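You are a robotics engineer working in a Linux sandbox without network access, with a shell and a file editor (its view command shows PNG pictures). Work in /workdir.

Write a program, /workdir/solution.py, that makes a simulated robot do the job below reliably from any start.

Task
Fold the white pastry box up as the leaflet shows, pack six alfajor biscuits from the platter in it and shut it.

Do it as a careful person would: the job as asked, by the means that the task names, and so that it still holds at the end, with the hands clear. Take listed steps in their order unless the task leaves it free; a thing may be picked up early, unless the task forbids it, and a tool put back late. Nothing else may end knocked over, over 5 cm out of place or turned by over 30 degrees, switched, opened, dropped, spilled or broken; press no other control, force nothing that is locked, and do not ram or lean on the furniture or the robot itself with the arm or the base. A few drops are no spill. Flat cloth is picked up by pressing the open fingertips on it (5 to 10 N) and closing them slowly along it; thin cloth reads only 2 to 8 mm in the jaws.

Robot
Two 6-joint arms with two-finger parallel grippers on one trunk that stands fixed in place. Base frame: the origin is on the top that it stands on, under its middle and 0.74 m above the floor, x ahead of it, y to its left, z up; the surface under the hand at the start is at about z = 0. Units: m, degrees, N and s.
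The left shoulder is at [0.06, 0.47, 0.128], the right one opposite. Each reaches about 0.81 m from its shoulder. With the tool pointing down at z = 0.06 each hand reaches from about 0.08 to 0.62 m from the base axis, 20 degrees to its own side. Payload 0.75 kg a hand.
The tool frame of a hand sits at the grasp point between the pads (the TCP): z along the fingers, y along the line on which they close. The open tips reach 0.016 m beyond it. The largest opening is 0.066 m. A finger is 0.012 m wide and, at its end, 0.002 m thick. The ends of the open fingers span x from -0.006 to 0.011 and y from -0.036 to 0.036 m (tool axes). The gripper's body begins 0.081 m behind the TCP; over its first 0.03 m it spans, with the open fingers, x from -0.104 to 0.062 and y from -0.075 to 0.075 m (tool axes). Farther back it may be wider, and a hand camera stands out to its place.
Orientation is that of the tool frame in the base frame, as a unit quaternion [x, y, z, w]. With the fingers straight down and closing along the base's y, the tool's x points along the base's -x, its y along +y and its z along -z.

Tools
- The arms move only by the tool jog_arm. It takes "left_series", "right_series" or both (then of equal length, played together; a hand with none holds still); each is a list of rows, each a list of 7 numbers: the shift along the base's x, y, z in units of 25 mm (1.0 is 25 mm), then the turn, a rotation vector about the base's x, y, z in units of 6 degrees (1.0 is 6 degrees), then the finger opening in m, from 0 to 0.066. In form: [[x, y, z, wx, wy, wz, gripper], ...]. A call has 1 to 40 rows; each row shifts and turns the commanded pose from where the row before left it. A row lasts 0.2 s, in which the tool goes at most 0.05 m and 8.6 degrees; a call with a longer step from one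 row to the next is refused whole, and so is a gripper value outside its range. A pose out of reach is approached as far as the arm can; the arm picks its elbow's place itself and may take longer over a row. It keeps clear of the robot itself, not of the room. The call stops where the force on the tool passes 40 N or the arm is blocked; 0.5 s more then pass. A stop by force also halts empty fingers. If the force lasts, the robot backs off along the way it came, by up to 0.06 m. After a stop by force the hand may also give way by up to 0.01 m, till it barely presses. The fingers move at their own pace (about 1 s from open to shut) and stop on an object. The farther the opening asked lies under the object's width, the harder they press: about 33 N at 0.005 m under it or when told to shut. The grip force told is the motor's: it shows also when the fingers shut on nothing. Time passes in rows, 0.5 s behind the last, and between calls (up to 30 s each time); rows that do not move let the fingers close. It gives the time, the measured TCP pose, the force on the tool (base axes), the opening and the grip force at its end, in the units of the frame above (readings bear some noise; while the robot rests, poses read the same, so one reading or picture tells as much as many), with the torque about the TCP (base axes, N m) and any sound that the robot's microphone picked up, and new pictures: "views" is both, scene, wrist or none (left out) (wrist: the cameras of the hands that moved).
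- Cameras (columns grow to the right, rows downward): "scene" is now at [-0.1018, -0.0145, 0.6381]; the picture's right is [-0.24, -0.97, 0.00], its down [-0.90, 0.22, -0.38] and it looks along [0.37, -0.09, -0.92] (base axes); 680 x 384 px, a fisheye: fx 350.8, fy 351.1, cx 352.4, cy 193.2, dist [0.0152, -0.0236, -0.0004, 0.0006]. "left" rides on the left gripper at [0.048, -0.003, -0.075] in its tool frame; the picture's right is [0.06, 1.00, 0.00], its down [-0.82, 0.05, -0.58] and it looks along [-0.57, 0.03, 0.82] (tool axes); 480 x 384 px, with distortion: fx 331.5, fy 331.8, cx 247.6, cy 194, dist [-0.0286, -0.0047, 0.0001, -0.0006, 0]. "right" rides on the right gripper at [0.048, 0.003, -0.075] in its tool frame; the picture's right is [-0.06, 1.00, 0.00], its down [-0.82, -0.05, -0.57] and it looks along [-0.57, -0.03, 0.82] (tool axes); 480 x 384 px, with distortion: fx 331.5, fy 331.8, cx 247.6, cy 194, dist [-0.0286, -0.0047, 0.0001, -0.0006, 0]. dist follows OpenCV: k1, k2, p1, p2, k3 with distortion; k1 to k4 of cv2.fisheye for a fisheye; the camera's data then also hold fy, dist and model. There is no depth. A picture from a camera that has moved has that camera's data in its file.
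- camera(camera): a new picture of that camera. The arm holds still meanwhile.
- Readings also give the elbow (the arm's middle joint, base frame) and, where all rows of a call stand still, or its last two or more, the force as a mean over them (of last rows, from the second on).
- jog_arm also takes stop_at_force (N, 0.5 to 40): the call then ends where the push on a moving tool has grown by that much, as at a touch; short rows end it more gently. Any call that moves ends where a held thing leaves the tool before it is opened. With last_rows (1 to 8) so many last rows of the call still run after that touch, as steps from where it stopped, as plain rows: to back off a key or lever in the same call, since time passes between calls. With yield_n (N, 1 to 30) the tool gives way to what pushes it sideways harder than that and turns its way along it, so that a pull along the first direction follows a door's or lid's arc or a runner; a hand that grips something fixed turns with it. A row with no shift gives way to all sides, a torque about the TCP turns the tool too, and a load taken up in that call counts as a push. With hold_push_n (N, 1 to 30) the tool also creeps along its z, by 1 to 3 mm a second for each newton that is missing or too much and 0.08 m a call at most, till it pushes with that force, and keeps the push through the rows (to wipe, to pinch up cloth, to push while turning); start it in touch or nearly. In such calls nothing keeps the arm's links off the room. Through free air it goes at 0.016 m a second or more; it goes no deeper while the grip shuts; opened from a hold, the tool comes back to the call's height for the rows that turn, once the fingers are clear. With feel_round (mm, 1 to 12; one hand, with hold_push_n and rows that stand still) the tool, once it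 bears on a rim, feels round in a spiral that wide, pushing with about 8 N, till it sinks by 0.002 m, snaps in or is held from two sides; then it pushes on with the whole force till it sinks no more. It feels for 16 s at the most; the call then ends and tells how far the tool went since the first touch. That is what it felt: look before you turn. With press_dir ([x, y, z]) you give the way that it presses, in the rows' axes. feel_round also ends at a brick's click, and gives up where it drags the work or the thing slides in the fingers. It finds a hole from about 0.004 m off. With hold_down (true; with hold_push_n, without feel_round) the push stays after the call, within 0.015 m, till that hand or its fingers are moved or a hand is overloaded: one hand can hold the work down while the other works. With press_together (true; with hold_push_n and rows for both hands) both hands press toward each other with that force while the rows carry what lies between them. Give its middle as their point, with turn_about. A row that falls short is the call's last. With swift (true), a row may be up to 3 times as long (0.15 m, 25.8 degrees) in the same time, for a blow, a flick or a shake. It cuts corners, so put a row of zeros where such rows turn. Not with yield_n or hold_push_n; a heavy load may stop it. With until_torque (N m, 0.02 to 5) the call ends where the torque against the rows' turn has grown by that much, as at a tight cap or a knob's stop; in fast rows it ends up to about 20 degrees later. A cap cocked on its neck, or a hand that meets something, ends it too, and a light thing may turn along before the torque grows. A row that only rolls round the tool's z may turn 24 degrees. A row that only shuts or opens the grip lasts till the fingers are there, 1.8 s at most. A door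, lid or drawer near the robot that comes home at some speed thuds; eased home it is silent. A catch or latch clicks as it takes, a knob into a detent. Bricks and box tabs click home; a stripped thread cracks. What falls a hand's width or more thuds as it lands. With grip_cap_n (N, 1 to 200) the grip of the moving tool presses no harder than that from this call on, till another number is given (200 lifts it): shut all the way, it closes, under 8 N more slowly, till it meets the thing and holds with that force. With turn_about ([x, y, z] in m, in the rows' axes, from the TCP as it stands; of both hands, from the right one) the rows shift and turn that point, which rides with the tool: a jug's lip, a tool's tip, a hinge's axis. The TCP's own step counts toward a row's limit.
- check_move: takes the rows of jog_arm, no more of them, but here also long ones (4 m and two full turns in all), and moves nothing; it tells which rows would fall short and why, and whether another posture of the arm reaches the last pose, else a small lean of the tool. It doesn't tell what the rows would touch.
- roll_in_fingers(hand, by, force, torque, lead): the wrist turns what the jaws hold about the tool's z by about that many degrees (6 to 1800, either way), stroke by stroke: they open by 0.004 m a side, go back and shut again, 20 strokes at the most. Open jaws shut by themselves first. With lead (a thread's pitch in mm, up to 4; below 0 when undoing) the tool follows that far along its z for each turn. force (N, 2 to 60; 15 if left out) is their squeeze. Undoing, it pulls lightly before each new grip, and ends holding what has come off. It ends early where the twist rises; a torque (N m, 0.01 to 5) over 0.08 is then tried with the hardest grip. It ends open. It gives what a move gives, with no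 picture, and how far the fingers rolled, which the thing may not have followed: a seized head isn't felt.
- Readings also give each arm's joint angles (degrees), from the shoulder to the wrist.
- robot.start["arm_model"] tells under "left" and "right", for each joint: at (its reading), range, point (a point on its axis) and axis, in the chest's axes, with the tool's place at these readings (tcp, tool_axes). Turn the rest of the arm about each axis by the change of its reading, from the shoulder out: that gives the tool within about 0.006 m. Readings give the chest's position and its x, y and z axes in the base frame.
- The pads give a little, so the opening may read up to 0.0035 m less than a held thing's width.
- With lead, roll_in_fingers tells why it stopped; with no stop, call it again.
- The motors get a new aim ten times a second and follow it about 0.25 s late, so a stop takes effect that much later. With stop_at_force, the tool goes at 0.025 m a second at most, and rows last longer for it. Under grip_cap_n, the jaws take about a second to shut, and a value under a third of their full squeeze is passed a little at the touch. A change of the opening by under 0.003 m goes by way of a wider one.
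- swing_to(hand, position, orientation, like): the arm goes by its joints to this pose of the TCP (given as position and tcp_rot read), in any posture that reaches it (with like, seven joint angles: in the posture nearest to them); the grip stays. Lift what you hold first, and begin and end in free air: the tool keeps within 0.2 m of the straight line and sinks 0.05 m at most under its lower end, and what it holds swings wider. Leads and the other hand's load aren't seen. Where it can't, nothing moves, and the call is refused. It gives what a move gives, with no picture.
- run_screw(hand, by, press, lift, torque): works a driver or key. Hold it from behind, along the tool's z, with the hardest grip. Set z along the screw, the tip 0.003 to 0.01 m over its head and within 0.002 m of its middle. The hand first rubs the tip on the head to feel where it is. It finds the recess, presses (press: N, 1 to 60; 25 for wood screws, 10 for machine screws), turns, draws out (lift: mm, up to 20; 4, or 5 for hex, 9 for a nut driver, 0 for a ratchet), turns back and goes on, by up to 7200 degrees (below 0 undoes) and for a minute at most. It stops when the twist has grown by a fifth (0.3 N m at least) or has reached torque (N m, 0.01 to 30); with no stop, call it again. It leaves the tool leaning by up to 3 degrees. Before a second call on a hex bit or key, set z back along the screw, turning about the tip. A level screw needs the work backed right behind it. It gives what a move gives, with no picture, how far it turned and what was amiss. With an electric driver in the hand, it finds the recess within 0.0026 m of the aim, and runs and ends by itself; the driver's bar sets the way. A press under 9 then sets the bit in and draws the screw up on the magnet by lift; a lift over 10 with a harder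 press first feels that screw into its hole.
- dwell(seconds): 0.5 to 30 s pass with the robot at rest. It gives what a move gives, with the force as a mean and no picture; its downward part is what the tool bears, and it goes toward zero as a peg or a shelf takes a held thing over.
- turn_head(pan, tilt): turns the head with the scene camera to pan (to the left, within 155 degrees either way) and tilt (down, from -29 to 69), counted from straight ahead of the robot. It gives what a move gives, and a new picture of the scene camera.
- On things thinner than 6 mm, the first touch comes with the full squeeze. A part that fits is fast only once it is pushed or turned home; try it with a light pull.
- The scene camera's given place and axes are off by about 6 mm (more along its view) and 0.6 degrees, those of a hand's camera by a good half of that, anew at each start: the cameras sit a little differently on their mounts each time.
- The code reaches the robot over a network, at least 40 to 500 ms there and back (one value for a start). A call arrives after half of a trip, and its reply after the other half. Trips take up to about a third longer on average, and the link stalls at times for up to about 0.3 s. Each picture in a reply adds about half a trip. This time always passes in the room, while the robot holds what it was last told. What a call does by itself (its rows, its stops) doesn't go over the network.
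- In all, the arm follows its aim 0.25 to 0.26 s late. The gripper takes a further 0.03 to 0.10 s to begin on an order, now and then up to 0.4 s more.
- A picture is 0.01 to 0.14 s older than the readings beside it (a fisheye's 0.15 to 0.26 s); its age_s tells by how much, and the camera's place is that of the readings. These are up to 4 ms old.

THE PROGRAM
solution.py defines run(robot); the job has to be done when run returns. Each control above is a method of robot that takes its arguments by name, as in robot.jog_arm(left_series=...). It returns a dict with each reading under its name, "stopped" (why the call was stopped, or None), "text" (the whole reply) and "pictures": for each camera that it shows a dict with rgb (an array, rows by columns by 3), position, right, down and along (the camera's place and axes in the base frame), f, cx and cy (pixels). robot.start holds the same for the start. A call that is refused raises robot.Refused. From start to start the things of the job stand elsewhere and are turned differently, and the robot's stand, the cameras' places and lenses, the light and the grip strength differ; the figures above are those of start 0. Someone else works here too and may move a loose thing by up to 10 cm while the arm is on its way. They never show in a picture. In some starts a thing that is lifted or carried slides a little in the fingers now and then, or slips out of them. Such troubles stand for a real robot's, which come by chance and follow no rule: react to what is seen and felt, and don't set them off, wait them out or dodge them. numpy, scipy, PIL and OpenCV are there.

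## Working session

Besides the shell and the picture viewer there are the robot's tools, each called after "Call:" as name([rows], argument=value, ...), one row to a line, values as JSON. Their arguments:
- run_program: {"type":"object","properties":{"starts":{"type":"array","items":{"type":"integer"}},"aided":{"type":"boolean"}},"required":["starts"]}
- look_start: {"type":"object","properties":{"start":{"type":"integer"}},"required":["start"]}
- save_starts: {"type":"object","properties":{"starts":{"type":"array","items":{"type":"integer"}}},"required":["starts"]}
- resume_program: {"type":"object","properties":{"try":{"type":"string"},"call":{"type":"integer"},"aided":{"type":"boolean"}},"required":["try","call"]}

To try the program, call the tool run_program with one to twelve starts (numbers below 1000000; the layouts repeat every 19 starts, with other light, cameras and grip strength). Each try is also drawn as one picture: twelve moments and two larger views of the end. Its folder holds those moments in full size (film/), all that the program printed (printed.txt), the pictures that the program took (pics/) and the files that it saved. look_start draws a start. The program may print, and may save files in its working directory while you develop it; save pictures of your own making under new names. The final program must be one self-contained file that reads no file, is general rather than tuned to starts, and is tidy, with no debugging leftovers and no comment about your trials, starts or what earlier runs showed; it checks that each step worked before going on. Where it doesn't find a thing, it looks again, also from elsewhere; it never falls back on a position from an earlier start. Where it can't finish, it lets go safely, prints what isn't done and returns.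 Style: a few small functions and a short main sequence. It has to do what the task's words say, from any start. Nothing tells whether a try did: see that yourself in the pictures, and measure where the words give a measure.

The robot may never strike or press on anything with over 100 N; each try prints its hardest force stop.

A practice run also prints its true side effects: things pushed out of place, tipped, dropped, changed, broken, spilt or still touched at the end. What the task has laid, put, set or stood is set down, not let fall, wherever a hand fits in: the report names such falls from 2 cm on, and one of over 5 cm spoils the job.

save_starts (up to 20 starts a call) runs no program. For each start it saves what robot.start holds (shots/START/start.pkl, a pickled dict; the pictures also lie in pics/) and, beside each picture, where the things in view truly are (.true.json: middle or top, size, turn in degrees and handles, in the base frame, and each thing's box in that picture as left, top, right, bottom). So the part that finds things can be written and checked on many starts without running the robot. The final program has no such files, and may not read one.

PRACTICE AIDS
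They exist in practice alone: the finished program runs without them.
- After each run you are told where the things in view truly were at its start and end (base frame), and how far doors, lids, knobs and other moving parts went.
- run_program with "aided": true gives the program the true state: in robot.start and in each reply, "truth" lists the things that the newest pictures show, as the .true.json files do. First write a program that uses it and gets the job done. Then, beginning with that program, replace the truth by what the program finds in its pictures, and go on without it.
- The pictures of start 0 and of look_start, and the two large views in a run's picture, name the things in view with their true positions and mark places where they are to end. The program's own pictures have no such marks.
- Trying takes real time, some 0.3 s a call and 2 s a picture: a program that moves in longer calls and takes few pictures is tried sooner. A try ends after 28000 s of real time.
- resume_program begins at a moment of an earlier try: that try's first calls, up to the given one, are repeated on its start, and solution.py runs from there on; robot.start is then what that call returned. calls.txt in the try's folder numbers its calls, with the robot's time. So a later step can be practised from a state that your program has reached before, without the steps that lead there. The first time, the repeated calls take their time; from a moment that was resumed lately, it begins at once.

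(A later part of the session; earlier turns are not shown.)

```bash
cd /workdir; ps aux | grep g6 | head; ls /tmp/bash_jobs.1000/5f55dc218455; cat src/f_fold.py
```

```text
agent    13644  0.0  0.0   4320  2648 ?        S    10:00   0:00 grep g6
pid
stderr
stdout
waiter
# ---------------------------------------------------------------- folding the tray

SIDES = {'far': -1, 'near': 1}
FRONT_WAYS = [dict(zip(('front wall', 'wall top', 'inner wall'), angles)) for angles in (
    (0, 0, 0), (15, 0, 0), (30, 2, 2), (42, 2, 2), (48, 25, 3), (50, 45, 10), (52, 55, 38), (90, 80, 99))]


def hold(rig, arm, spot, axes, opening=0, force=26):
    """Presses the box on the table at a spot of it, till the arm reads about this force."""
    rig.over(arm, rig.box.at(*spot, CARD + 7), axes, opening, height=68)
    rig.go(arm, Aim(rig.box.at(*spot, CARD), rows=2), Aim(force=-(force - 11) * UP))
    for _ in range(3):
        if abs(force - arm.felt[2]) > 3:
            arm.brace[2] -= np.clip(force - arm.felt[2], -8, 8)
            rig.go(arm, Aim(force=arm.force))


def peel(rig, name, length, along, inward, top=32, opening=66, camera=(0, -1)):
    """Pushes on the edge of a flat panel with one fingertip and raises it till it stays a little off the table."""
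    def at(angle, gap=0, push=0, lift=0, rows=1):
        fold = turn(np.radians(angle) * np.cross(out, up))
        return Aim(hinge + fold @ ((length + gap) * out) + (arm.table - CARD / 2) * up + opening / 2 * across,
                   axes, opening, fold @ (lift * up - push * out), rows)
    arm, push, down = rig.back, 17 + 2 * rig.effort, 3 + rig.effort
    hinge, out, up = rig.box.hinge(name, along)
    axes = rig.box.tool(inward, 12, inward, camera)
    across, arm.table = -axes[:, 1] * np.sign(axes[:, 1] @ out), 0
    rig.over(arm, at(0, gap=7).place + 7 * up, axes, opening)
    rig.go(arm, at(0, gap=6.5, lift=-4, rows=3))
    arm.table = np.clip(arm.measured()[0][2] - arm.planned()[0][2], -2, 4)
    rig.front.brace += 10 * out
    rig.go(arm, at(0, push=push, lift=-down, rows=5))
    push += np.clip(push + 4 - arm.felt @ out, 0, 7)
    rig.go(arm, at(0, push=push, lift=-down, rows=2), at(0, push=push, lift=2, rows=4),
           *[at(a, push=push, lift=3) for a in np.arange(4, top + 1, 4)])
    rig.front.brace -= 10 * out
    rig.go(arm, Aim(rows=4), at(top, gap=10))


def behind(hinge, angle, radius, axes, force=0, gap=0, rows=1):
    """The aim that has the shut fingertips behind a panel when it stands at this angle."""
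    point, out, up = hinge
    normal = up * cos(angle) - out * sin(angle)
    back = CARD / 2 + gap + abs(normal @ axes[:, :2]) @ [5.75, 2]
    return Aim(point + radius * (out * cos(angle) + up * sin(angle)) - back * normal, axes, 0, force * normal, rows)


def bend(rig, name, length, axes, top, along=0, slow=1):
    """Gets under a raised panel and folds it to the top angle, of which it keeps about half."""
    arm = rig.back
    point, out, up = rig.box.hinge(name, along)
    hinge, low = (point + arm.table * up, out, up), point + (arm.table + .7) * up
    rig.over(arm, low + (length + 9) * out + up, axes, 0)
    rig.go(arm, Aim(low + (length + 4) * out, rows=2), Aim(low + (length - 4) * out, force=-3 * out, rows=2))
    rig.go(arm, *[behind(hinge, a, length - min(9, 2 + a / 3), axes, 6) for a in range(15, 91, 15)])
    rig.go(arm, *[behind(hinge, a, length - 9, axes, np.interp(a, [130, 150, 175], [6, 11, 12]), rows=slow if a > 130 else 1)
                  for a in np.arange(top, 90, -6)[::-1]])
    rig.go(arm, *[behind(hinge, a, length - 12, axes, gap=3) for a in np.linspace(top, .45 * top, 8)[1:]])
    rig.box.angle[name] = .547 * min(top, 172) - 4.4


def fold_side(rig, side):
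    box, sign, name = rig.box, SIDES[side], side + ' side'
    hold(rig, rig.front, (-44 * sign, -15), box.tool((0, 1), 25, (1, 0), (0, 1)), opening=30)
    if box.angle[name] < 22:
        peel(rig, name, 50.4, 5, (-sign, 0))
    bend(rig, name, 50.4, box.tool((-sign, 0), 20, (1, 0), (0, -1)), 158, along=35, slow=4)


def fold_ear(rig, side, end):
    """Sweeps an ear round with a low fingertip, the hand leaning so that nothing else of it touches."""
    def axes(angle):
        lean = [-sign * np.interp(angle, [-40, 10, 45, 110], [0, 25, 22, 0]),
                np.interp(angle, [-40, 45], [20, 25]) if end == 'front'
                else -np.interp(angle, [-40, 45, 90, 140], [3, 22, 20, 3])]
        return box.tool(lean, size(lean), (0, 1), (-1 if end == 'front' else -sign, 0))

    def at(angle, posture, **options):
        hinge = box.hinge(name, sign * np.interp(angle, [-40, 20, 90], [3, -13, -7]))
        return behind(hinge, angle, np.interp(angle, [-40, 30], [40, 49]), axes(posture), **options)
    box, sign, name = rig.box, SIDES[side], f'{side} {end} ear'
    top = 168 if end == 'front' else 173
    arm, holder = rig.arms if end == 'front' else rig.arms[::-1]
    spot, toward, lean = ((-50 * sign, 22), .4, 17) if end == 'front' else ((-44 * sign, -40), .25, 33)
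    hold(rig, holder, spot, box.tool((toward * sign, holder.side), lean, (0, 1), (-sign, 0)), force=21)
    rig.over(arm, *at(-80, -80)[:3])
    rig.go(arm, *[at(a, a, force=2) for a in np.linspace(-60, 60, 9)])
    rig.go(arm, *[at(a, a, force=2) for a in np.linspace(60, top, 9)[1:]])
    rig.go(arm, *[at(a, 180, gap=3) for a in np.linspace(top, 80, 6)[1:]])
    box.angle[name] = 88


def square_sides(rig):
    """Pushes both sides upright again; folding the ears has spread them."""
    box = rig.box
    work = {rig.back: (box.hinge('far side'), box.tool((1, -.5), 17, (0, 1), (1, 0))),
            rig.front: (box.hinge('near side'), box.tool((-1, 1.5), 20, (0, 1), (-1, 0)))}
    for arm, (hinge, axes) in work.items():
        rig.over(arm, *behind(hinge, 62, 42, axes, gap=11)[:3], height=105)
    rig.together({arm: [behind(hinge, a, 38, axes, 2) for a in (70, 78, 86, 93, 93)] for arm, (hinge, axes) in work.items()})
    rig.together({arm: [Aim(arm.planned()[0] + 18 * out + 3 * UP, rows=3)] for arm, ((_, out, _), _) in work.items()})
    box.angle.update({'far side': 87, 'near side': 87})


def front_finger(box, out, up, lean, opening=0, force=(0, 0), rows=1):
    """The aim that has the upper fingertip so far out and up from the front wall's hinge."""
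    hinge, *plane = box.hinge('front wall', 10)
    return Aim(hinge + ([out, up] - opening / 2 * heading(180 - lean)) @ plane,
               box.tool((0, 1), lean, (0, 1), (-1, 0)), opening, np.asarray(force) @ plane, rows)


def raise_front(rig):
    """The back hand tips the tray, so that the front hand gets under the flat strip and swings it up."""
    def under(wall):
        lean = np.interp(wall, [42, 78], [45, 25])
        return front_finger(box, *103 * heading(wall) - 26 * heading(106 - lean) + [2, 0], lean)
    box, front, back = rig.box, rig.front, rig.back
    rig.go(back, on_far_side(box, 11 + 2 * rig.effort, rows=5))
    rig.over(front, *front_finger(box, 118, 24, 45)[:3])
    rig.go(front, front_finger(box, 90, 22, 45, rows=3), under(30))
    rig.together({front: [under(wall) for wall in (33, 36, 39, 42)],
                  back: [on_far_side(box, rows=4), on_far_side(box, force=8)]})
    rig.go(front, *[under(wall) for wall in range(48, 79, 6)], front_finger(box, 2, 75, 25, 54, rows=5))


def roll_front(rig, tips):
    """Rolls the inner wall over the ears with the upper finger, then pinches its foot to the front wall."""
    box, arm = rig.box, rig.front
    rig.go(arm, *[front_finger(box, *tip, 25, 54, (-3, -1)) for tip in (*tips, (-34, 60), (-43, 53))], step=12)
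    for stage in ((-45, 40, 22, 50), (-41, 27, 17, 44), (-36, 15, 11, 38), (-30, 6, 5, 32), (-20, 4, 3, 22), (-9, 4, 2, 10)):
        rig.go(arm, front_finger(box, *stage, (0, -6 - rig.effort), rows=2))
    rig.go(arm, Aim(opening=0, force=arm.force, rows=3))
    for _ in range(3):
        if arm.width > 11:
            rig.go(arm, Aim(opening=28, rows=3), Aim(opening=0, rows=3), Aim(rows=2))
    box.angle.update(FRONT_WAYS[-1 if 5 < arm.width < 14 else -2])
    rig.go(arm, Aim(rows=2), Aim(opening=50, rows=3))


def fold_front(rig):
    box, front, back = rig.box, rig.front, rig.back
    if rig.effort > 0:
        square_sides(rig)
    rig.over(back, *on_far_side(box, opening=40)[:3])
    rig.go(back, on_far_side(box, rows=6))
    if box.angle['wall top'] < 20:
        raise_front(rig)
        roll_front(rig, ((-5, 74), (-10, 73), (-15, 70), (-24, 66)))
    else:
        rig.go(back, on_far_side(box, force=8))
        rig.over(front, *front_finger(box, 55, 62, 25, 54)[:3], height=90)
        roll_front(rig, ((0, 66), (-20, 64)))
    rig.lift(front)
    rig.go(back, Aim(opening=30, rows=4))


def press_front(rig, x):
    """Presses the front wall down till its tabs click into the floor."""
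    box, arm = rig.box, rig.front
    rig.over(arm, box.at(x, -61, 66), box.tool((0, 1), 12, (1, 0), (0, 1)), 0)
    rig.go(arm, Aim(box.at(x, -61, 54), rows=3), Aim(force=-12 * UP, rows=3))
    rig.go(arm, Aim(force=-24 * UP, rows=3))
    rig.go(arm, Aim(rows=2), Aim(box.at(x, -64, 66)), Aim(box.at(x, -120, 76)))
```

```bash
cd /workdir; cat src/a_arm.py src/b_box.py
```

```text
"""Fold the pastry box, pack six alfajores in it and shut it.

Lengths are in mm and card angles in degrees. The work is planned in a frame with the platter on the
robot's left; with the platter on the right, all readings and commands are mirrored.
"""
from collections import namedtuple
from copy import copy, deepcopy
from itertools import permutations

import cv2
import numpy as np
from scipy.ndimage import map_coordinates
from scipy.spatial.transform import Rotation

UP = np.array([0, 0, 1.])


class Trouble(Exception):
    """A step did not go as planned."""


# ---------------------------------------------------------------- geometry

def sin(degrees):
    return np.sin(np.radians(degrees))


def cos(degrees):
    return np.cos(np.radians(degrees))


def heading(degrees):
    return np.array([cos(degrees), sin(degrees)])


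def wrap(degrees):
    return (degrees + 180) % 360 - 180


def size(v):
    return np.linalg.norm(v, axis=-1)


def unit(v):
    return np.asarray(v) / size(v)[..., None]


def turn(vector):
    return cv2.Rodrigues(np.array(vector, float))[0]


def rotvec(matrix):
    return Rotation.from_matrix(matrix).as_rotvec()


def yawed(degrees):
    return turn(np.radians(degrees) * UP)


# ---------------------------------------------------------------- arms

JOINT_AXES = np.eye(3)[[2, 1, 1, 0, 1, 0]]
LINKS = np.array([[0, 0, 0], [59.55, 0, 300], [300, 0, 0], [0, 0, 0], [0, 0, 0], [200, 0, 0]])
TOOL_AXES = np.array([[0, 0, 1.], [0, 1, 0], [-1, 0, 0]])
FINGERTIP = np.array([4, 0, 16.])                    # between the ends of the fingers, in the tool frame
GIVE = np.radians([.32, .21, .15, .42, .45, .8])     # of each joint under 1 N m

# Fingertip place, tool axes, opening, force to exert, and the least number of rows to get there.
Aim = namedtuple('Aim', 'place axes opening force rows', defaults=(None, None, None, (0, 0, 0), 1))


def chain(side, joints):
    """The TCP, the tool axes, and a point on and the direction of each joint axis."""
    place, axes, points, directions = np.array([60, 470. * side, 128]), np.eye(3), [], []
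    for angle, axis, link in zip(joints, JOINT_AXES, LINKS):
        points.append(place)
        directions.append(axes @ axis)
        axes = axes @ turn(angle * axis)
        place = place + axes @ link
    return place, axes @ TOOL_AXES, np.array(points), np.array(directions)


def joints_for(side, tcp, axes):
    """The joint angles, elbow up, for a pose of the TCP."""
    x, y, z = tcp - 200 * axes[:, 2] - [60, 470 * side, 128]
    upper, bend, span = size(LINKS[1]), np.arctan2(59.55, 300), size([x, y, z])
    if span > upper + 304:
        raise Trouble('the place is out of reach')
    span = min(span, upper + 299.9)
    waist = np.arctan2(y, x)
    shoulder = np.arctan2(np.hypot(x, y), z) - np.arccos((upper**2 + span**2 - 300**2) / (2 * upper * span)) - bend
    elbow = np.pi / 2 - np.arccos((upper**2 + 300**2 - span**2) / (600 * upper)) + bend
    w = turn([0, -shoulder - elbow, 0]) @ turn(-waist * UP) @ axes @ TOOL_AXES.T
    return np.array([waist, shoulder, elbow, np.arctan2(w[1, 0], -w[2, 0]),
                     np.arccos(np.clip(w[0, 0], -1, 1)), np.arctan2(w[0, 1], w[0, 2])])


def sag_and_friction(tcp, axes, points, directions):
    """How far each joint sags under the arm's weight, and how far it trails by friction."""
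    torque = np.zeros(6)
    for centre, mass, joints in ((.35 * points[1] + .65 * points[2], .8, 2),
                                 (.47 * points[2] + .53 * points[3], .65, 3),
                                 (tcp + axes @ [-12, 0, -125], .9, 6)):
        torque[:joints] += (directions * np.cross(centre - points, -9.81e-3 * mass * UP)).sum(1)[:joints]
    return (np.radians(torque * [0, .148, .1, 0, 0, 0]),
            np.radians([.15, .544, .327, .124, .207, .11] + abs(torque) * [0, .076, .022, 0, 0, 0]))


class Arm:
    """Turns aims for the fingertips into rows that allow for sag, friction and the joints' zero errors."""

    def __init__(self, side, mirror, reply):
        self.side, self.mirror = side, mirror
        self.name = 'left' if side * mirror[1, 1] > 0 else 'right'
        self.zero = np.zeros(6)      # error of each joint reading
        self.mount = np.zeros(6)     # shift and turn of the hand camera
        self.table = 1.5             # height at which the fingertips last met the table
        self.read(reply)
        self.opening = min(66., max(0., self.width))
        self.anchor()

    def read(self, reply):
        axes = self.mirror @ Rotation.from_quat(reply[self.name + '_tcp_rot']).as_matrix() @ self.mirror
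        self.reading = joints_for(self.side, self.mirror @ reply[self.name + '_position'] * 1000, axes)
        self.width = reply[self.name + '_grip_width'] * 1000
        self.felt = self.mirror @ reply[self.name + '_wrist_force']      # joint friction included

    def anchor(self):
        """Plan on from where the arm is, as the robot does after a stop."""
        self.joints, self.sent = self.reading + self.zero, chain(self.side, self.reading)[:2]
        self.trail, self.load, self.bias = np.zeros((3, 6))
        self.force, self.brace = np.zeros((2, 3))      # the brace adds to a force without overcoming friction

    def rezero(self):
        """Plan on from where the arm is, after its zero errors have been estimated anew."""
        self.joints = self.reading + self.zero

    def planned(self):
        tcp, axes = chain(self.side, self.joints)[:2]
        return tcp + axes @ FINGERTIP, axes

    def measured(self):
        tcp, axes = chain(self.side, self.reading + self.zero)[:2]
        return tcp + axes @ FINGERTIP, axes

    def learn(self):
        """After a move through free air, take what it missed by into account for the next ones."""
        (aim, aim_axes), (place, axes) = self.planned(), self.measured()
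        if size(place - aim) < 9:
            tcp, _, points, directions = chain(self.side, self.joints)
            miss = self.reading + self.zero - self.joints
            self.bias += .7 * miss @ np.hstack([np.cross(directions, tcp - points), directions])
        else:
            self.sent = (self.sent[0] + place - aim - (axes - aim_axes) @ FINGERTIP, axes @ aim_axes.T @ self.sent[1])

    def path(self, *aims, step=25, swing=5.5):
        """Straight lines through the aims, in steps of at most so many mm and degrees."""
        last, path = Aim(*self.planned(), self.opening, self.force), []
        for aim in aims:
            aim = Aim(*[np.asarray(old if new is None else new, float) for old, new in zip(last, aim)])
            rotation = rotvec(aim.axes @ last.axes.T)
            rows = np.ceil(max(aim.rows, size(aim.place - last.place) / step, np.degrees(size(rotation)) / swing,
                               size(aim.force - last.force) / 8))
            for t in np.arange(1, rows + 1) / rows:
                path.append(Aim(last.place + t * (aim.place - last.place), turn(t * rotation) @ last.axes,
                                last.opening + t * (aim.opening - last.opening),
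                                last.force + t * (aim.force - last.force)))
            last = aim
        return path

    def row(self, aim):
        """The row of jog_arm that leads to the next point of a path."""
        joints = joints_for(self.side, aim.place - aim.axes @ FINGERTIP, aim.axes)
        links = chain(self.side, joints)
        sag, friction = sag_and_friction(*links)
        self.brace *= aim.force.any()
        load, brace = GIVE * ([aim.force, self.brace] @ np.cross(links[3], aim.place - links[2]).T) / 1000
        self.trail = np.clip(self.trail - 8 * (joints + load - self.joints - self.load), -friction, friction)
        self.joints, self.load, self.opening, self.force = joints, load, aim.opening, aim.force
        tcp, axes = chain(self.side, joints - self.zero - self.trail - sag + load + brace)[:2]
        tcp, axes = tcp - self.bias[:3], turn(-self.bias[3:]) @ axes
        shift, rotation = tcp - self.sent[0], np.degrees(rotvec(axes @ self.sent[1].T))
        self.sent = tcp, axes
        return np.r_[self.mirror @ shift / 25, self.mirror[1, 1] * self.mirror @ rotation / 6,
                     np.clip(aim.opening / 1000, 0, .066)]

    def bulk(self):
        """Spheres (x, y, z, radius) that cover the arm, for telling what it hides."""
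        tcp, axes, points, _ = chain(self.side, self.reading + self.zero)
        links = [[*a + t * (b - a), 50] for a, b in zip(points[1:3], points[2:4]) for t in np.linspace(0, 1, 7)]
        gap = self.width / 2
        hand = [(0, 0, -200, 50), (0, 0, -150, 50), (-70, 0, -108, 48), (35, 0, -90, 38), (0, 55, -96, 42),
                (0, -55, -96, 42)] + [(5, s * (gap + r / 2), z, r) for s in (-1, 1)
                                      for z, r in ((10, 12), (-8, 16), (-30, 22), (-60, 30))]
        return links + [[*tcp + axes @ ball[:3], ball[3]] for ball in hand] + [[*points[0, :2], 10, 105]]


# ---------------------------------------------------------------- the box

def both_halves(*points):
    return [(-points[0][0], points[0][1]), *points, *[(-x, y) for x, y in points[:0:-1]]]


def cut_blank():
    """Parent and outline of each panel of the flat blank (x to its right, y toward the lid), hinge first."""
    panels = {
        'floor': (None, both_halves((89, -66.5), (89, 66.8))),
        'front wall': ('floor', both_halves((90.5, -66.5), (90.5, -116.5))),
        'wall top': ('front wall', both_halves((86.4, -116.5), (86.4, -123.4))),
        'inner wall': ('wall top', both_halves((86.4, -123.4), (83.5, -169.5), (67.5, -169.5), (65.5, -172.4),
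                                               (32.5, -172.4), (30.5, -169.5))),
        'back wall': ('floor', both_halves((89.3, 66.8), (89.3, 116.8))),
        'lid': ('back wall', both_halves((85.2, 116.8), (85.2, 239.3))),
        'flap': ('lid', both_halves((80.6, 239.3), (68.5, 281.3)))}
    for name, sign in (('far', -1), ('near', 1)):
        for part, parent, outline in (
                ('side', 'floor', [(89, -63.2), (89, 63.2), (139.4, 63.2), (139.4, -63.2)]),
                ('front ear', name + ' side', [(92.4, -63.2), (137.4, -63.2), (137.4, -102), (127.3, -121.3), (92.4, -121.3)]),
                ('back ear', name + ' side', [(92.4, 63.2), (137.4, 63.2), (137.4, 102), (127.3, 122), (92.4, 122)]),
                ('wing', 'lid', [(85, 235.1), (85, 123.8), (100.9, 131.5), (114.9, 148.6), (126.7, 171.2), (126.7, 218.6)])):
            panels[f'{name} {part}'] = parent, [(sign * x, y) for x, y in outline]
    return {name: (parent, np.array(outline, float)) for name, (parent, outline) in panels.items()}


PANELS = cut_blank()
CARD = 3             # thickness
SLOT = (32, -57.3), (66, -57.3), (66, -61.7), (32, -61.7)
MAP_SCALE, MAP_MIDDLE = 2, 600


def draw_blank():
    image = np.full((2 * MAP_MIDDLE, 2 * MAP_MIDDLE), 255, np.uint8)
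    for index, (_, outline) in enumerate(PANELS.values()):
        cv2.fillPoly(image, [np.round(outline * MAP_SCALE + MAP_MIDDLE).astype(np.int32)], index)
    return image


BLANK_MAP = draw_blank()


def panel_at(points):
    """Index of the panel at each point of the flat blank, 255 off the blank."""
    cells = np.clip(np.round(points[..., :2] * MAP_SCALE + MAP_MIDDLE), 0, 2 * MAP_MIDDLE - 1).astype(int)
    return BLANK_MAP[cells[..., 1], cells[..., 0]]


def rim_points():
    """Panel index, place and outward direction of points spread along the rims of all panels."""
    rows = []
    for index, (_, outline) in enumerate(PANELS.values()):
        ends = np.roll(outline, -1, 0)
        sense = np.sign((outline[:, 0] * ends[:, 1] - outline[:, 1] * ends[:, 0]).sum())
        for a, b in zip(outline, ends):
            count, (dx, dy) = int(size(b - a) / 4.5), sense * unit(b - a)
            rows += [[index, *a + (b - a) * (i + .5) / count, 0, dy, -dx, 0] for i in range(count)]
    rows = np.array(rows)
    return rows[:, 0].astype(int), rows[:, 1:4], rows[:, 4:]


RIM_PANEL, RIM_PLACE, RIM_OUT = rim_points()
RIM_IS_CUT = panel_at(RIM_PLACE + RIM_OUT) == 255


def flat_hinge(name):
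    """The middle of a panel's hinge and the way from there into the panel, on the flat blank."""
    outline = PANELS[name][1]
    middle, (dx, dy) = outline[:2].mean(0), unit(outline[1] - outline[0])
    return np.array([*middle, CARD / 2]), np.array([dy, -dx, 0]) * np.sign((outline[2] - middle) @ [dy, -dx])


HINGES = {name: flat_hinge(name) for name in PANELS}


class Box:
    """Where the box lies and how far each of its creases is folded."""

    def __init__(self, pose):
        self.pose = np.array(pose, float)      # x, y, yaw
        self.angle = dict.fromkeys(PANELS, 0.)

    @property
    def axes(self):
        return yawed(self.pose[2])

    def at(self, *point):
        return np.array([*self.pose[:2], 0]) + self.axes @ np.hstack(point)

    def tool(self, toward, lean, closing, camera):
        """Tool axes: leaning so as to point toward a direction of the box, closing along another,
        with the hand camera looking toward a third."""
        z = unit([*toward, 0]) * sin(lean) - UP * cos(lean)
        y = unit([*closing, 0] - z * (z[:2] @ closing))
        y *= -np.sign(np.cross(y, z)[:2] @ camera)
        return self.axes @ np.column_stack([np.cross(y, z), y, z])

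    def frames(self):
        """For each panel, the turn and shift that take points of the flat blank to their present place."""
        frames = {'floor': (self.axes, self.at(0, 0, 0))}
        for name, (parent, _) in list(PANELS.items())[1:]:
            (axes, shift), (middle, out) = frames[parent], HINGES[name]
            fold = turn(np.radians(self.angle[name]) * np.array([out[1], -out[0], 0]))
            frames[name] = axes @ fold, shift + axes @ (middle - fold @ middle)
        return frames

    def hinge(self, name, along=0):
        """A point on a panel's hinge, and the outward and upward directions of the unfolded panel."""
        (axes, shift), (middle, out) = self.frames()[PANELS[name][0]], HINGES[name]
        return shift + axes @ (middle + along * abs(np.cross(out, UP))), axes @ out, axes[:, 2]

    def rims(self):
        """The rim points in the base frame, midway through the card, and each one's panel axes."""
        axes, shifts = (np.array(part)[RIM_PANEL] for part in zip(*self.frames().values()))
        return shifts + np.einsum('nij,nj->ni', axes, RIM_PLACE + CARD / 2 * UP), axes

    def first_hit(self, eye, points, skip=None):
        """How far along the line from the eye (0) to each point (1) it first meets card."""
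        nearest = np.full(len(points), np.inf)
        for index, (axes, shift) in enumerate(self.frames().values()):
            start, rays = (eye - shift) @ axes, (points - eye) @ axes
            t = (CARD / 2 - start[2]) / (rays[:, 2] + 1e-9)
            hit = (t > 0) & (panel_at(start + t[:, None] * rays) == index) & (skip != index)
            nearest[hit] = np.minimum(nearest, t)[hit]
        return nearest

    def edges(self, eye):
        """The rim points that show as an edge from the eye, a step outward from each, and their panels."""
        points, axes = self.rims()
        rays, out, face = unit(points - eye), np.einsum('nij,nj->ni', axes, RIM_OUT), axes[:, :, 2]
        points = points - CARD / 2 * face * np.sign((face * rays).sum(1))[:, None]
        across = unit(np.cross(np.cross(face, out), rays))
        across *= np.sign((across * out).sum(1))[:, None]
        against_table = np.isinf(self.first_hit(eye, points + 4 * across))
        shows_cut = RIM_IS_CUT & ((out * rays).sum(1) < -.45)
        shown = (against_table | shows_cut) & (self.first_hit(eye, points, RIM_PANEL) > .992)
        return points[shown], across[shown], RIM_PANEL[shown]
```

```bash
cd /workdir; cat src/d_rig.py src/e_prep.py
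```

```text
# ---------------------------------------------------------------- the robot at the box

class Rig:
    """The two arms, the cameras and what is known of the box.

    The front hand is on the platter's side, where the box's front will be; the back hand is on the lid's side.
    """

    def __init__(self, robot, reply, flip=1):
        self.robot, self.reply, self.mirror = robot, reply, np.diag([1., flip, 1.])
        self.front, self.back = self.arms = Arm(1, self.mirror, reply), Arm(-1, self.mirror, reply)
        self.head = np.zeros(6)      # shift and turn of the scene camera
        self.box = Box([200, 0, 0])
        self.scene = None            # the latest view of the scene camera
        self.clicks = 0              # heard so far
        self.effort = 0              # how much harder than at first the present step is tried

    def other(self, arm):
        return self.back if arm is self.front else self.front

    def jog(self, rows, options):
        """Sends rows for both arms. Gives the reason if they were not played to their end."""
        try:
            series = {arm.name + '_series': rows[:, i].tolist() for i, arm in enumerate(self.arms)}
            self.reply = self.robot.jog_arm(**series, **options)
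        except self.robot.Refused as refusal:
            return f'refused: {refusal}'
        self.clicks += str(self.reply.get('heard')).count('click')
        stop = self.reply['stopped'] or ' '.join(key for key in self.reply if 'reach' in key)
        for arm in self.arms:
            arm.read(self.reply)
            if stop:
                arm.sent = chain(arm.side, arm.reading)[:2]
        return stop

    def play(self, paths, free=False, **options):
        """Takes the arms along their paths together. Free paths touch nothing."""
        count = max(map(len, paths.values()))
        full = [paths.get(arm) or arm.path(Aim(force=arm.force)) for arm in self.arms]
        for arm in paths:
            for aim in paths[arm]:
                joints_for(arm.side, aim.place - aim.axes @ FINGERTIP, aim.axes)
        done = slips = 0
        while done < count:
            rows, sources = [], []
            while done < count and len(rows) < 32:
                row = np.array([arm.row(path[min(done, len(path) - 1)]) for arm, path in zip(self.arms, full)])
                parts = int(max(size(row[:, :3]).max() / 1.95, size(row[:, 3:6]).max() / 1.4)) + 1
                row[:, :6] /= parts
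                rows, sources, done = rows + [row] * parts, sources + [done] * parts, done + 1
            stop = self.jog(np.array(rows), options)
            if 'left the tool' in stop and slips < 3:
                done, slips = sources[int(stop.split()[3]) - 1], slips + 1
            elif stop:
                for arm in self.arms:
                    arm.anchor()
                raise Trouble(stop)
        for arm in paths if free else ():
            arm.learn()

    def go(self, arm, *aims, step=25, swing=5.5, **options):
        self.play({arm: arm.path(*aims, step=step, swing=swing)}, **options)

    def together(self, aims, step=25, swing=5.5, **options):
        self.play({arm: arm.path(*aims[arm], step=step, swing=swing) for arm in aims}, **options)

    def travel(self, arm, place, axes, opening, height=72):
        """Aims that lead up to a clear height, over to the place and down to it."""
        start, start_axes = arm.planned()
        ends = np.array([[*p[:2], max(height, p[2])] for p in (start, place)])
        first, last = (joints_for(arm.side, p - a @ FINGERTIP, a) for p, a in zip(ends, (start_axes, axes)))
        count = int(max(size(ends[1] - ends[0]) / 32, np.degrees(size(rotvec(axes @ start_axes.T))) / 7,
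                        np.degrees(abs(last - first).max()) / 7.5)) + 1
        across = [Aim(ends[0] + t * (ends[1] - ends[0]), chain(arm.side, first + t * (last - first))[1], opening)
                  for t in np.arange(1, count + 1) / count]
        rise = [Aim(start + 6 * UP, rows=2), Aim(ends[0])] if start[2] < height - 6 else []
        return [*[Aim(rows=2)] * int(arm.force.any()), *rise, *across, Aim(place, rows=4)]

    def over(self, arm, place, axes, opening, height=72):
        self.go(arm, *self.travel(arm, place, axes, opening, height), step=35, swing=8, free=True)

    def lift(self, *arms, height=72):
        self.together({arm: [*[Aim(rows=2)] * int(arm.force.any()),
                             Aim(np.maximum(arm.planned()[0], [-np.inf, -np.inf, height]))] for arm in arms}, free=True)

    def park(self, *arms):
        """Takes hands out of each other's way and out of the scene camera's view of the box."""
        aims = {}
        for arm in arms:
            axes = np.array([[0, -1., 0], [-1, 0, 0], [0, 0, -1]]) * [arm.side, arm.side, 1] * [-1, -1, 1]
            place = np.array([280, 280 if arm is self.front else -370, 150.])
            aims[arm] = self.travel(arm, place, axes, 40, max(72, arm.planned()[0][2]))
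        self.together(aims, step=35, swing=8, free=True)

    def view(self, arm=None):
        """A new picture of the scene camera, or of an arm's hand camera."""
        name = arm.name if arm else 'scene'
        picture = self.robot.camera(camera=name)['pictures'][name]
        return View(picture, self.mirror, arm.mount if arm else self.head, self.arms, arm)

    def find_box(self, *choices):
        """Brings the box's pose up to date, searching the whole table if it isn't where it was, and gauges it."""
        def fitted(trust, *beginnings):
            box = deepcopy(self.box)
            for begin_with in beginnings:
                begin_with(box, self.scene)
            for _ in range(2):
                gauge(box, self.scene, choices)
                share = track(box, self.scene, (4, 3, 2, 2))
            return trust * gauge(box, self.scene, ()), share, box
        for least in (.42, .33, .25):
            self.scene = self.view()
            fits = [fitted(1), fitted(1, track)]
            if max(share for _, share, _ in fits) < .5:
                fits.append(fitted(.8, search))
            _, share, box = max(fits, key=lambda fit: fit[0])
            if share > least:
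                self.box.pose[:] = box.pose
                return self.box.angle.update(box.angle)
            self.park(*self.arms)
        raise Trouble('the box is not to be seen')

    def let_go(self):
        """Opens hands that grip something and draws them back the way the fingers point."""
        self.together({arm: [Aim(opening=min(66, arm.width + 30 * (arm.width > arm.opening + 1)), rows=4),
                             Aim(arm.planned()[0] - 55 * arm.planned()[1][:, 2])] for arm in self.arms}, step=15)

    def attempt(self, action, *arguments, choices=()):
        """Does an action as far as it goes, takes both hands away and looks at the box. Tells what stopped it."""
        troubles = ''
        for _ in range(4):
            try:
                if troubles:
                    self.let_go()
                else:
                    action(self, *arguments)
                self.lift(*self.arms)
                self.park(*self.arms)
                break
            except Trouble as trouble:
                print(f'{action.__name__.replace("_", " ")}: {trouble}')
                troubles += str(trouble)
        self.find_box(*choices)
        return troubles

    def look_at(self, arm, point, distance, axes):
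        """A picture of a point from the hand camera, with the fingers open."""
        self.over(arm, point + axes @ (FINGERTIP - HAND_CAMERA - distance * HAND_CAMERA_AXIS), axes, 66, height=62)
        return self.view(arm)


# ---------------------------------------------------------------- getting ready

FIRST_PLACE = np.array([186, -140, 180.])      # x, y, yaw of the box while its far side is folded
FAR_LIMIT = 392                                # the box is kept nearer than this, on the table and off the leaflet

# Views of the flat blank: spot for the front hand and for the back hand, distance, and the arguments of Box.tool.
SURVEY = [((40, -60), (40, 80), 290, (0, 1), 10, (0, 1), (1, 0)),
          ((0, -40), (0, 20), 330, (0, 1), 5, (1, 0), (0, 1)),
          ((-40, -60), (-55, 55), 290, (0, 1), 10, (0, 1), (-1, 0)),
          ((-90, -120), (-100, 160), 180, (0, 1), 10, (0, 1), (-1, 0)),
          ((-90, -100), (-90, 10), 210, (0, 1), 38, (0, 1), (-1, 0)),
          ((-95, 90), (-95, -90), 240, (0, 1), 30, (1, 0), (0, 1)),
          ((-95, -90), (-95, 100), 190, (-1, 0), 20, (1, 0), (0, 1)),
          ((80, -90), (80, 100), 190, (1, 0), 20, (1, 0), (0, 1)),
          ((80, -120), (80, 125), 180, (0, 1), 10, (0, 1), (1, 0))]
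ZERO_SPREAD = np.radians([.7, .6, .7, 2, 2, 3])
MOUNT_SPREAD = np.array([3.3, 2, 3.3, *np.radians([.35] * 3)])
HEAD_SPREAD = np.array([5, 5, 8, *np.radians([.5] * 3)])


def begin(robot):
    """Clears the view, finds the platter's side and the flat blank."""
    rig = Rig(robot, robot.start)
    rig.park(*rig.arms)
    robot.turn_head(pan=0, tilt=64)
    rig.find_box()
    x, y, yaw = rig.box.pose
    if np.median(find_biscuits(rig.scene)[:5, 1]) < y:
        rig = Rig(robot, rig.reply, flip=-1)
        rig.box.pose[:] = x, -y, 180 - yaw
        rig.park(*rig.arms)
        rig.find_box()
    return rig


def survey(rig, arm, count):
    """Pictures of the blank from one hand, and their mean, in which only the fingers stay sharp."""
    nominal, way, views = Box(FIRST_PLACE), np.array([1, arm.side]), []
    for *spots, distance, toward, lean, closing, camera in SURVEY[:count]:
        axes = nominal.tool(toward * way, lean, closing, camera * way)
        try:
            views.append(rig.look_at(arm, nominal.at(*spots[arm is rig.back], 0), distance, axes))
        except Trouble as trouble:
            print(f'survey: {trouble}')
    rig.park(arm)
    if not views:
        raise Trouble('a hand does not get over the blank')
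    fingers = copy(views[0])
    fingers.pale = np.mean([view.pale for view in views], 0)
    return views, fingers


def align_roughly(box, arm, views, fingers):
    """First guesses for a hand camera's place on its mount and for the arm's zero errors."""
    seek(arm.mount[:3], MOUNT_SPREAD[:3],
         lambda width: fingers.contrast(FINGER_RIMS, INTO_FINGERS * (.6 + 1.5 * width), fingers.on_mount()))
    for reach in (10, 6, 4, 3):
        solve([(arm.mount, 0, MOUNT_SPREAD)], [finger_misses(fingers, reach)], reach / 3)
    edges = [(view, *visible_edges(box, view)[:2]) for view in views[:3]]
    seek(arm.zero, ZERO_SPREAD,
         lambda width: sum(view.contrast(points[::2], across[::2] * (2 + 8 * width)) for view, points, across in edges))


def calibrate(rig, count):
    """Fits the cameras' places and the joints' zero errors to so many pictures a hand of the flat blank."""
    box = rig.box
    for _ in range(3):
        views, hands, unknowns = [rig.scene], [], [(box.pose, box.pose.copy(), [10, 10, 4]), (rig.head, 0, HEAD_SPREAD)]
        for arm in rig.arms:
            own, fingers = survey(rig, arm, count)
            align_roughly(box, arm, own, fingers)
            views, hands = views + own, hands + [fingers]
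            unknowns += [(arm.zero, 0, ZERO_SPREAD), (arm.mount, 0, MOUNT_SPREAD)]
            for reach in (14, 10, 7, 5, 3, 3, 2):
                solve(unknowns, [edge_misses(box, view, reach) for view in views]
                      + [finger_misses(view, 3, weight=3 * count) for view in hands], reach / 3)
            arm.rezero()
        share = min(np.mean([edge_share(box, view, 3) for view in views if view.carrier is arm]) for arm in rig.arms)
        pose = box.pose.copy()
        rig.find_box()
        if share > .6 and size(box.pose - pose) < 2:
            return
    raise Trouble('the hand cameras do not agree on where the blank lies')


def platter_edge(view):
    """How near to the box's side of the table the platter comes."""
    biscuits = find_biscuits(view)[:6]
    biscuits = biscuits[biscuits[:, 3] > .6 * biscuits[0, 3], :2]
    centre, (width, length), angle = cv2.minAreaRect(np.float32(biscuits))
    return cv2.boxPoints((centre, (width + 76, length + 76), angle))[:, 1].min()


def clear_of(edge, box, pose):
    """The nearest pose with this yaw in which the box keeps off the platter and the far limit."""
    reach = ((box.rims()[0] - box.at(0, 0, 0)) @ box.axes @ yawed(pose[2]).T).max(0)
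    return np.minimum(pose, [FAR_LIMIT - reach[0], edge - 12 - reach[1], np.inf])


def drag(rig, poses, spots):
    """Presses the box with both hands at these spots of it and slides it through the poses."""
    def place(arm, pose):
        return Box(pose).at(*spots[arm], CARD)
    box, way = rig.box, [rig.box.pose.copy(), *poses]
    axes = {arm: Box(FIRST_PLACE).tool((0, arm.side), 22, (0, 1), (-1, 0)) for arm in rig.arms}
    rig.together({arm: rig.travel(arm, place(arm, box.pose) + 10 * UP, axes[arm], 0) for arm in rig.arms},
                 step=35, swing=8, free=True)
    rig.together({arm: [Aim(place(arm, box.pose), rows=2), Aim(force=-10 * UP)] for arm in rig.arms})
    rig.together({arm: [Aim(place(arm, pose), force=-10 * UP + 4 * unit(place(arm, pose) - place(arm, last) + 1e-6),
                            rows=max(size(place(a, pose) - place(a, last)) for a in rig.arms) // 12 + 1)
                        for last, pose in zip(way, way[1:])] for arm in rig.arms}, step=12)
    box.pose[:] = way[-1]


def press_spots(box, poses):
    """Where the hands press to slide the box through the poses: far apart, and where the arms have room."""
    def cramp(spot, side):
        places = tracks[spot]
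        span = size(places - [60, 470 * side])
        return np.maximum(0, [140 - places[:, 0], places[:, 0] - 330, span - 610, 255 - span]).sum(0).max()

    def merit(pair):
        apart = tracks[pair[0]] - tracks[pair[1]]
        return (min(size(apart[0]), 260) + 2 * min(apart[:, 1].min(), 120)
                - 4 * cramp(pair[0], 1) - 4 * cramp(pair[1], -1))
    spots = [(0, -6), (0, 160), (0, 215)]
    spots += [(s * x, y) for s in (-1, 1) for x, y in ((55, -145), (55, -92), (115, -88), (117, 0), (115, 90), (60, 165))]
    tracks = {spot: np.array([Box(pose).at(*spot, 0)[:2] for pose in [box.pose, *poses]]) for spot in spots}
    return max(permutations(spots, 2), key=merit)


def on_far_side(box, tilt=0, opening=0, force=0, rows=1):
    """The aim that has the fingers astride the far side, with the tray's front tipped up by so many degrees."""
    heel, tipped = box.at(0, 66.8, 0), turn(np.radians(-tilt) * box.axes[:, 0])
    return Aim(heel + tipped @ (box.at(-90, 22, 28) - heel) + tilt * UP,
               tipped @ box.tool((0, -1), 22, (1, 0), (0, 1)), opening, -force * UP, rows)


def carry(rig, pose):
    """Takes the box by its upright far side and draws it to the pose."""
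    box, arm = rig.box, rig.back
    start, end = on_far_side(box), on_far_side(Box(pose))
    rig.over(arm, start.place, start.axes, 40)
    rig.go(arm, Aim(opening=0, rows=6))
    rig.go(arm, Aim(start.place + 4 * UP, rows=2), Aim(end.place + 4 * UP, end.axes, rows=4), Aim(end.place + UP, rows=2),
           step=12, swing=3)
    box.pose[:] = pose
    rig.go(arm, Aim(opening=30, rows=4))


def bring_box(rig, goal):
    """Slides the box to the goal, stroke by stroke, unless it is there."""
    box = rig.box
    for stroke in range(9):
        edge = platter_edge(rig.scene)
        box.pose[2] = goal[2] + wrap(box.pose[2] - goal[2])
        miss = clear_of(edge, box, goal) - box.pose
        if abs(miss[0]) < 7 + stroke and abs(miss[1]) < 10 + stroke and abs(miss[2]) < 4 + stroke / 2:
            return
        swing = np.clip(1.15 * miss[2], -45, 45)
        poses = [clear_of(edge, box, [*goal[:2], box.pose[2] + t * swing]) for t in np.linspace(0, 1, 6)]
        if box.angle['far side'] > 60:
            rig.attempt(carry, clear_of(edge, box, goal))
        else:
            rig.attempt(drag, poses, dict(zip(rig.arms, press_spots(box, poses))))
    raise Trouble('the box does not slide to the working place')
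```

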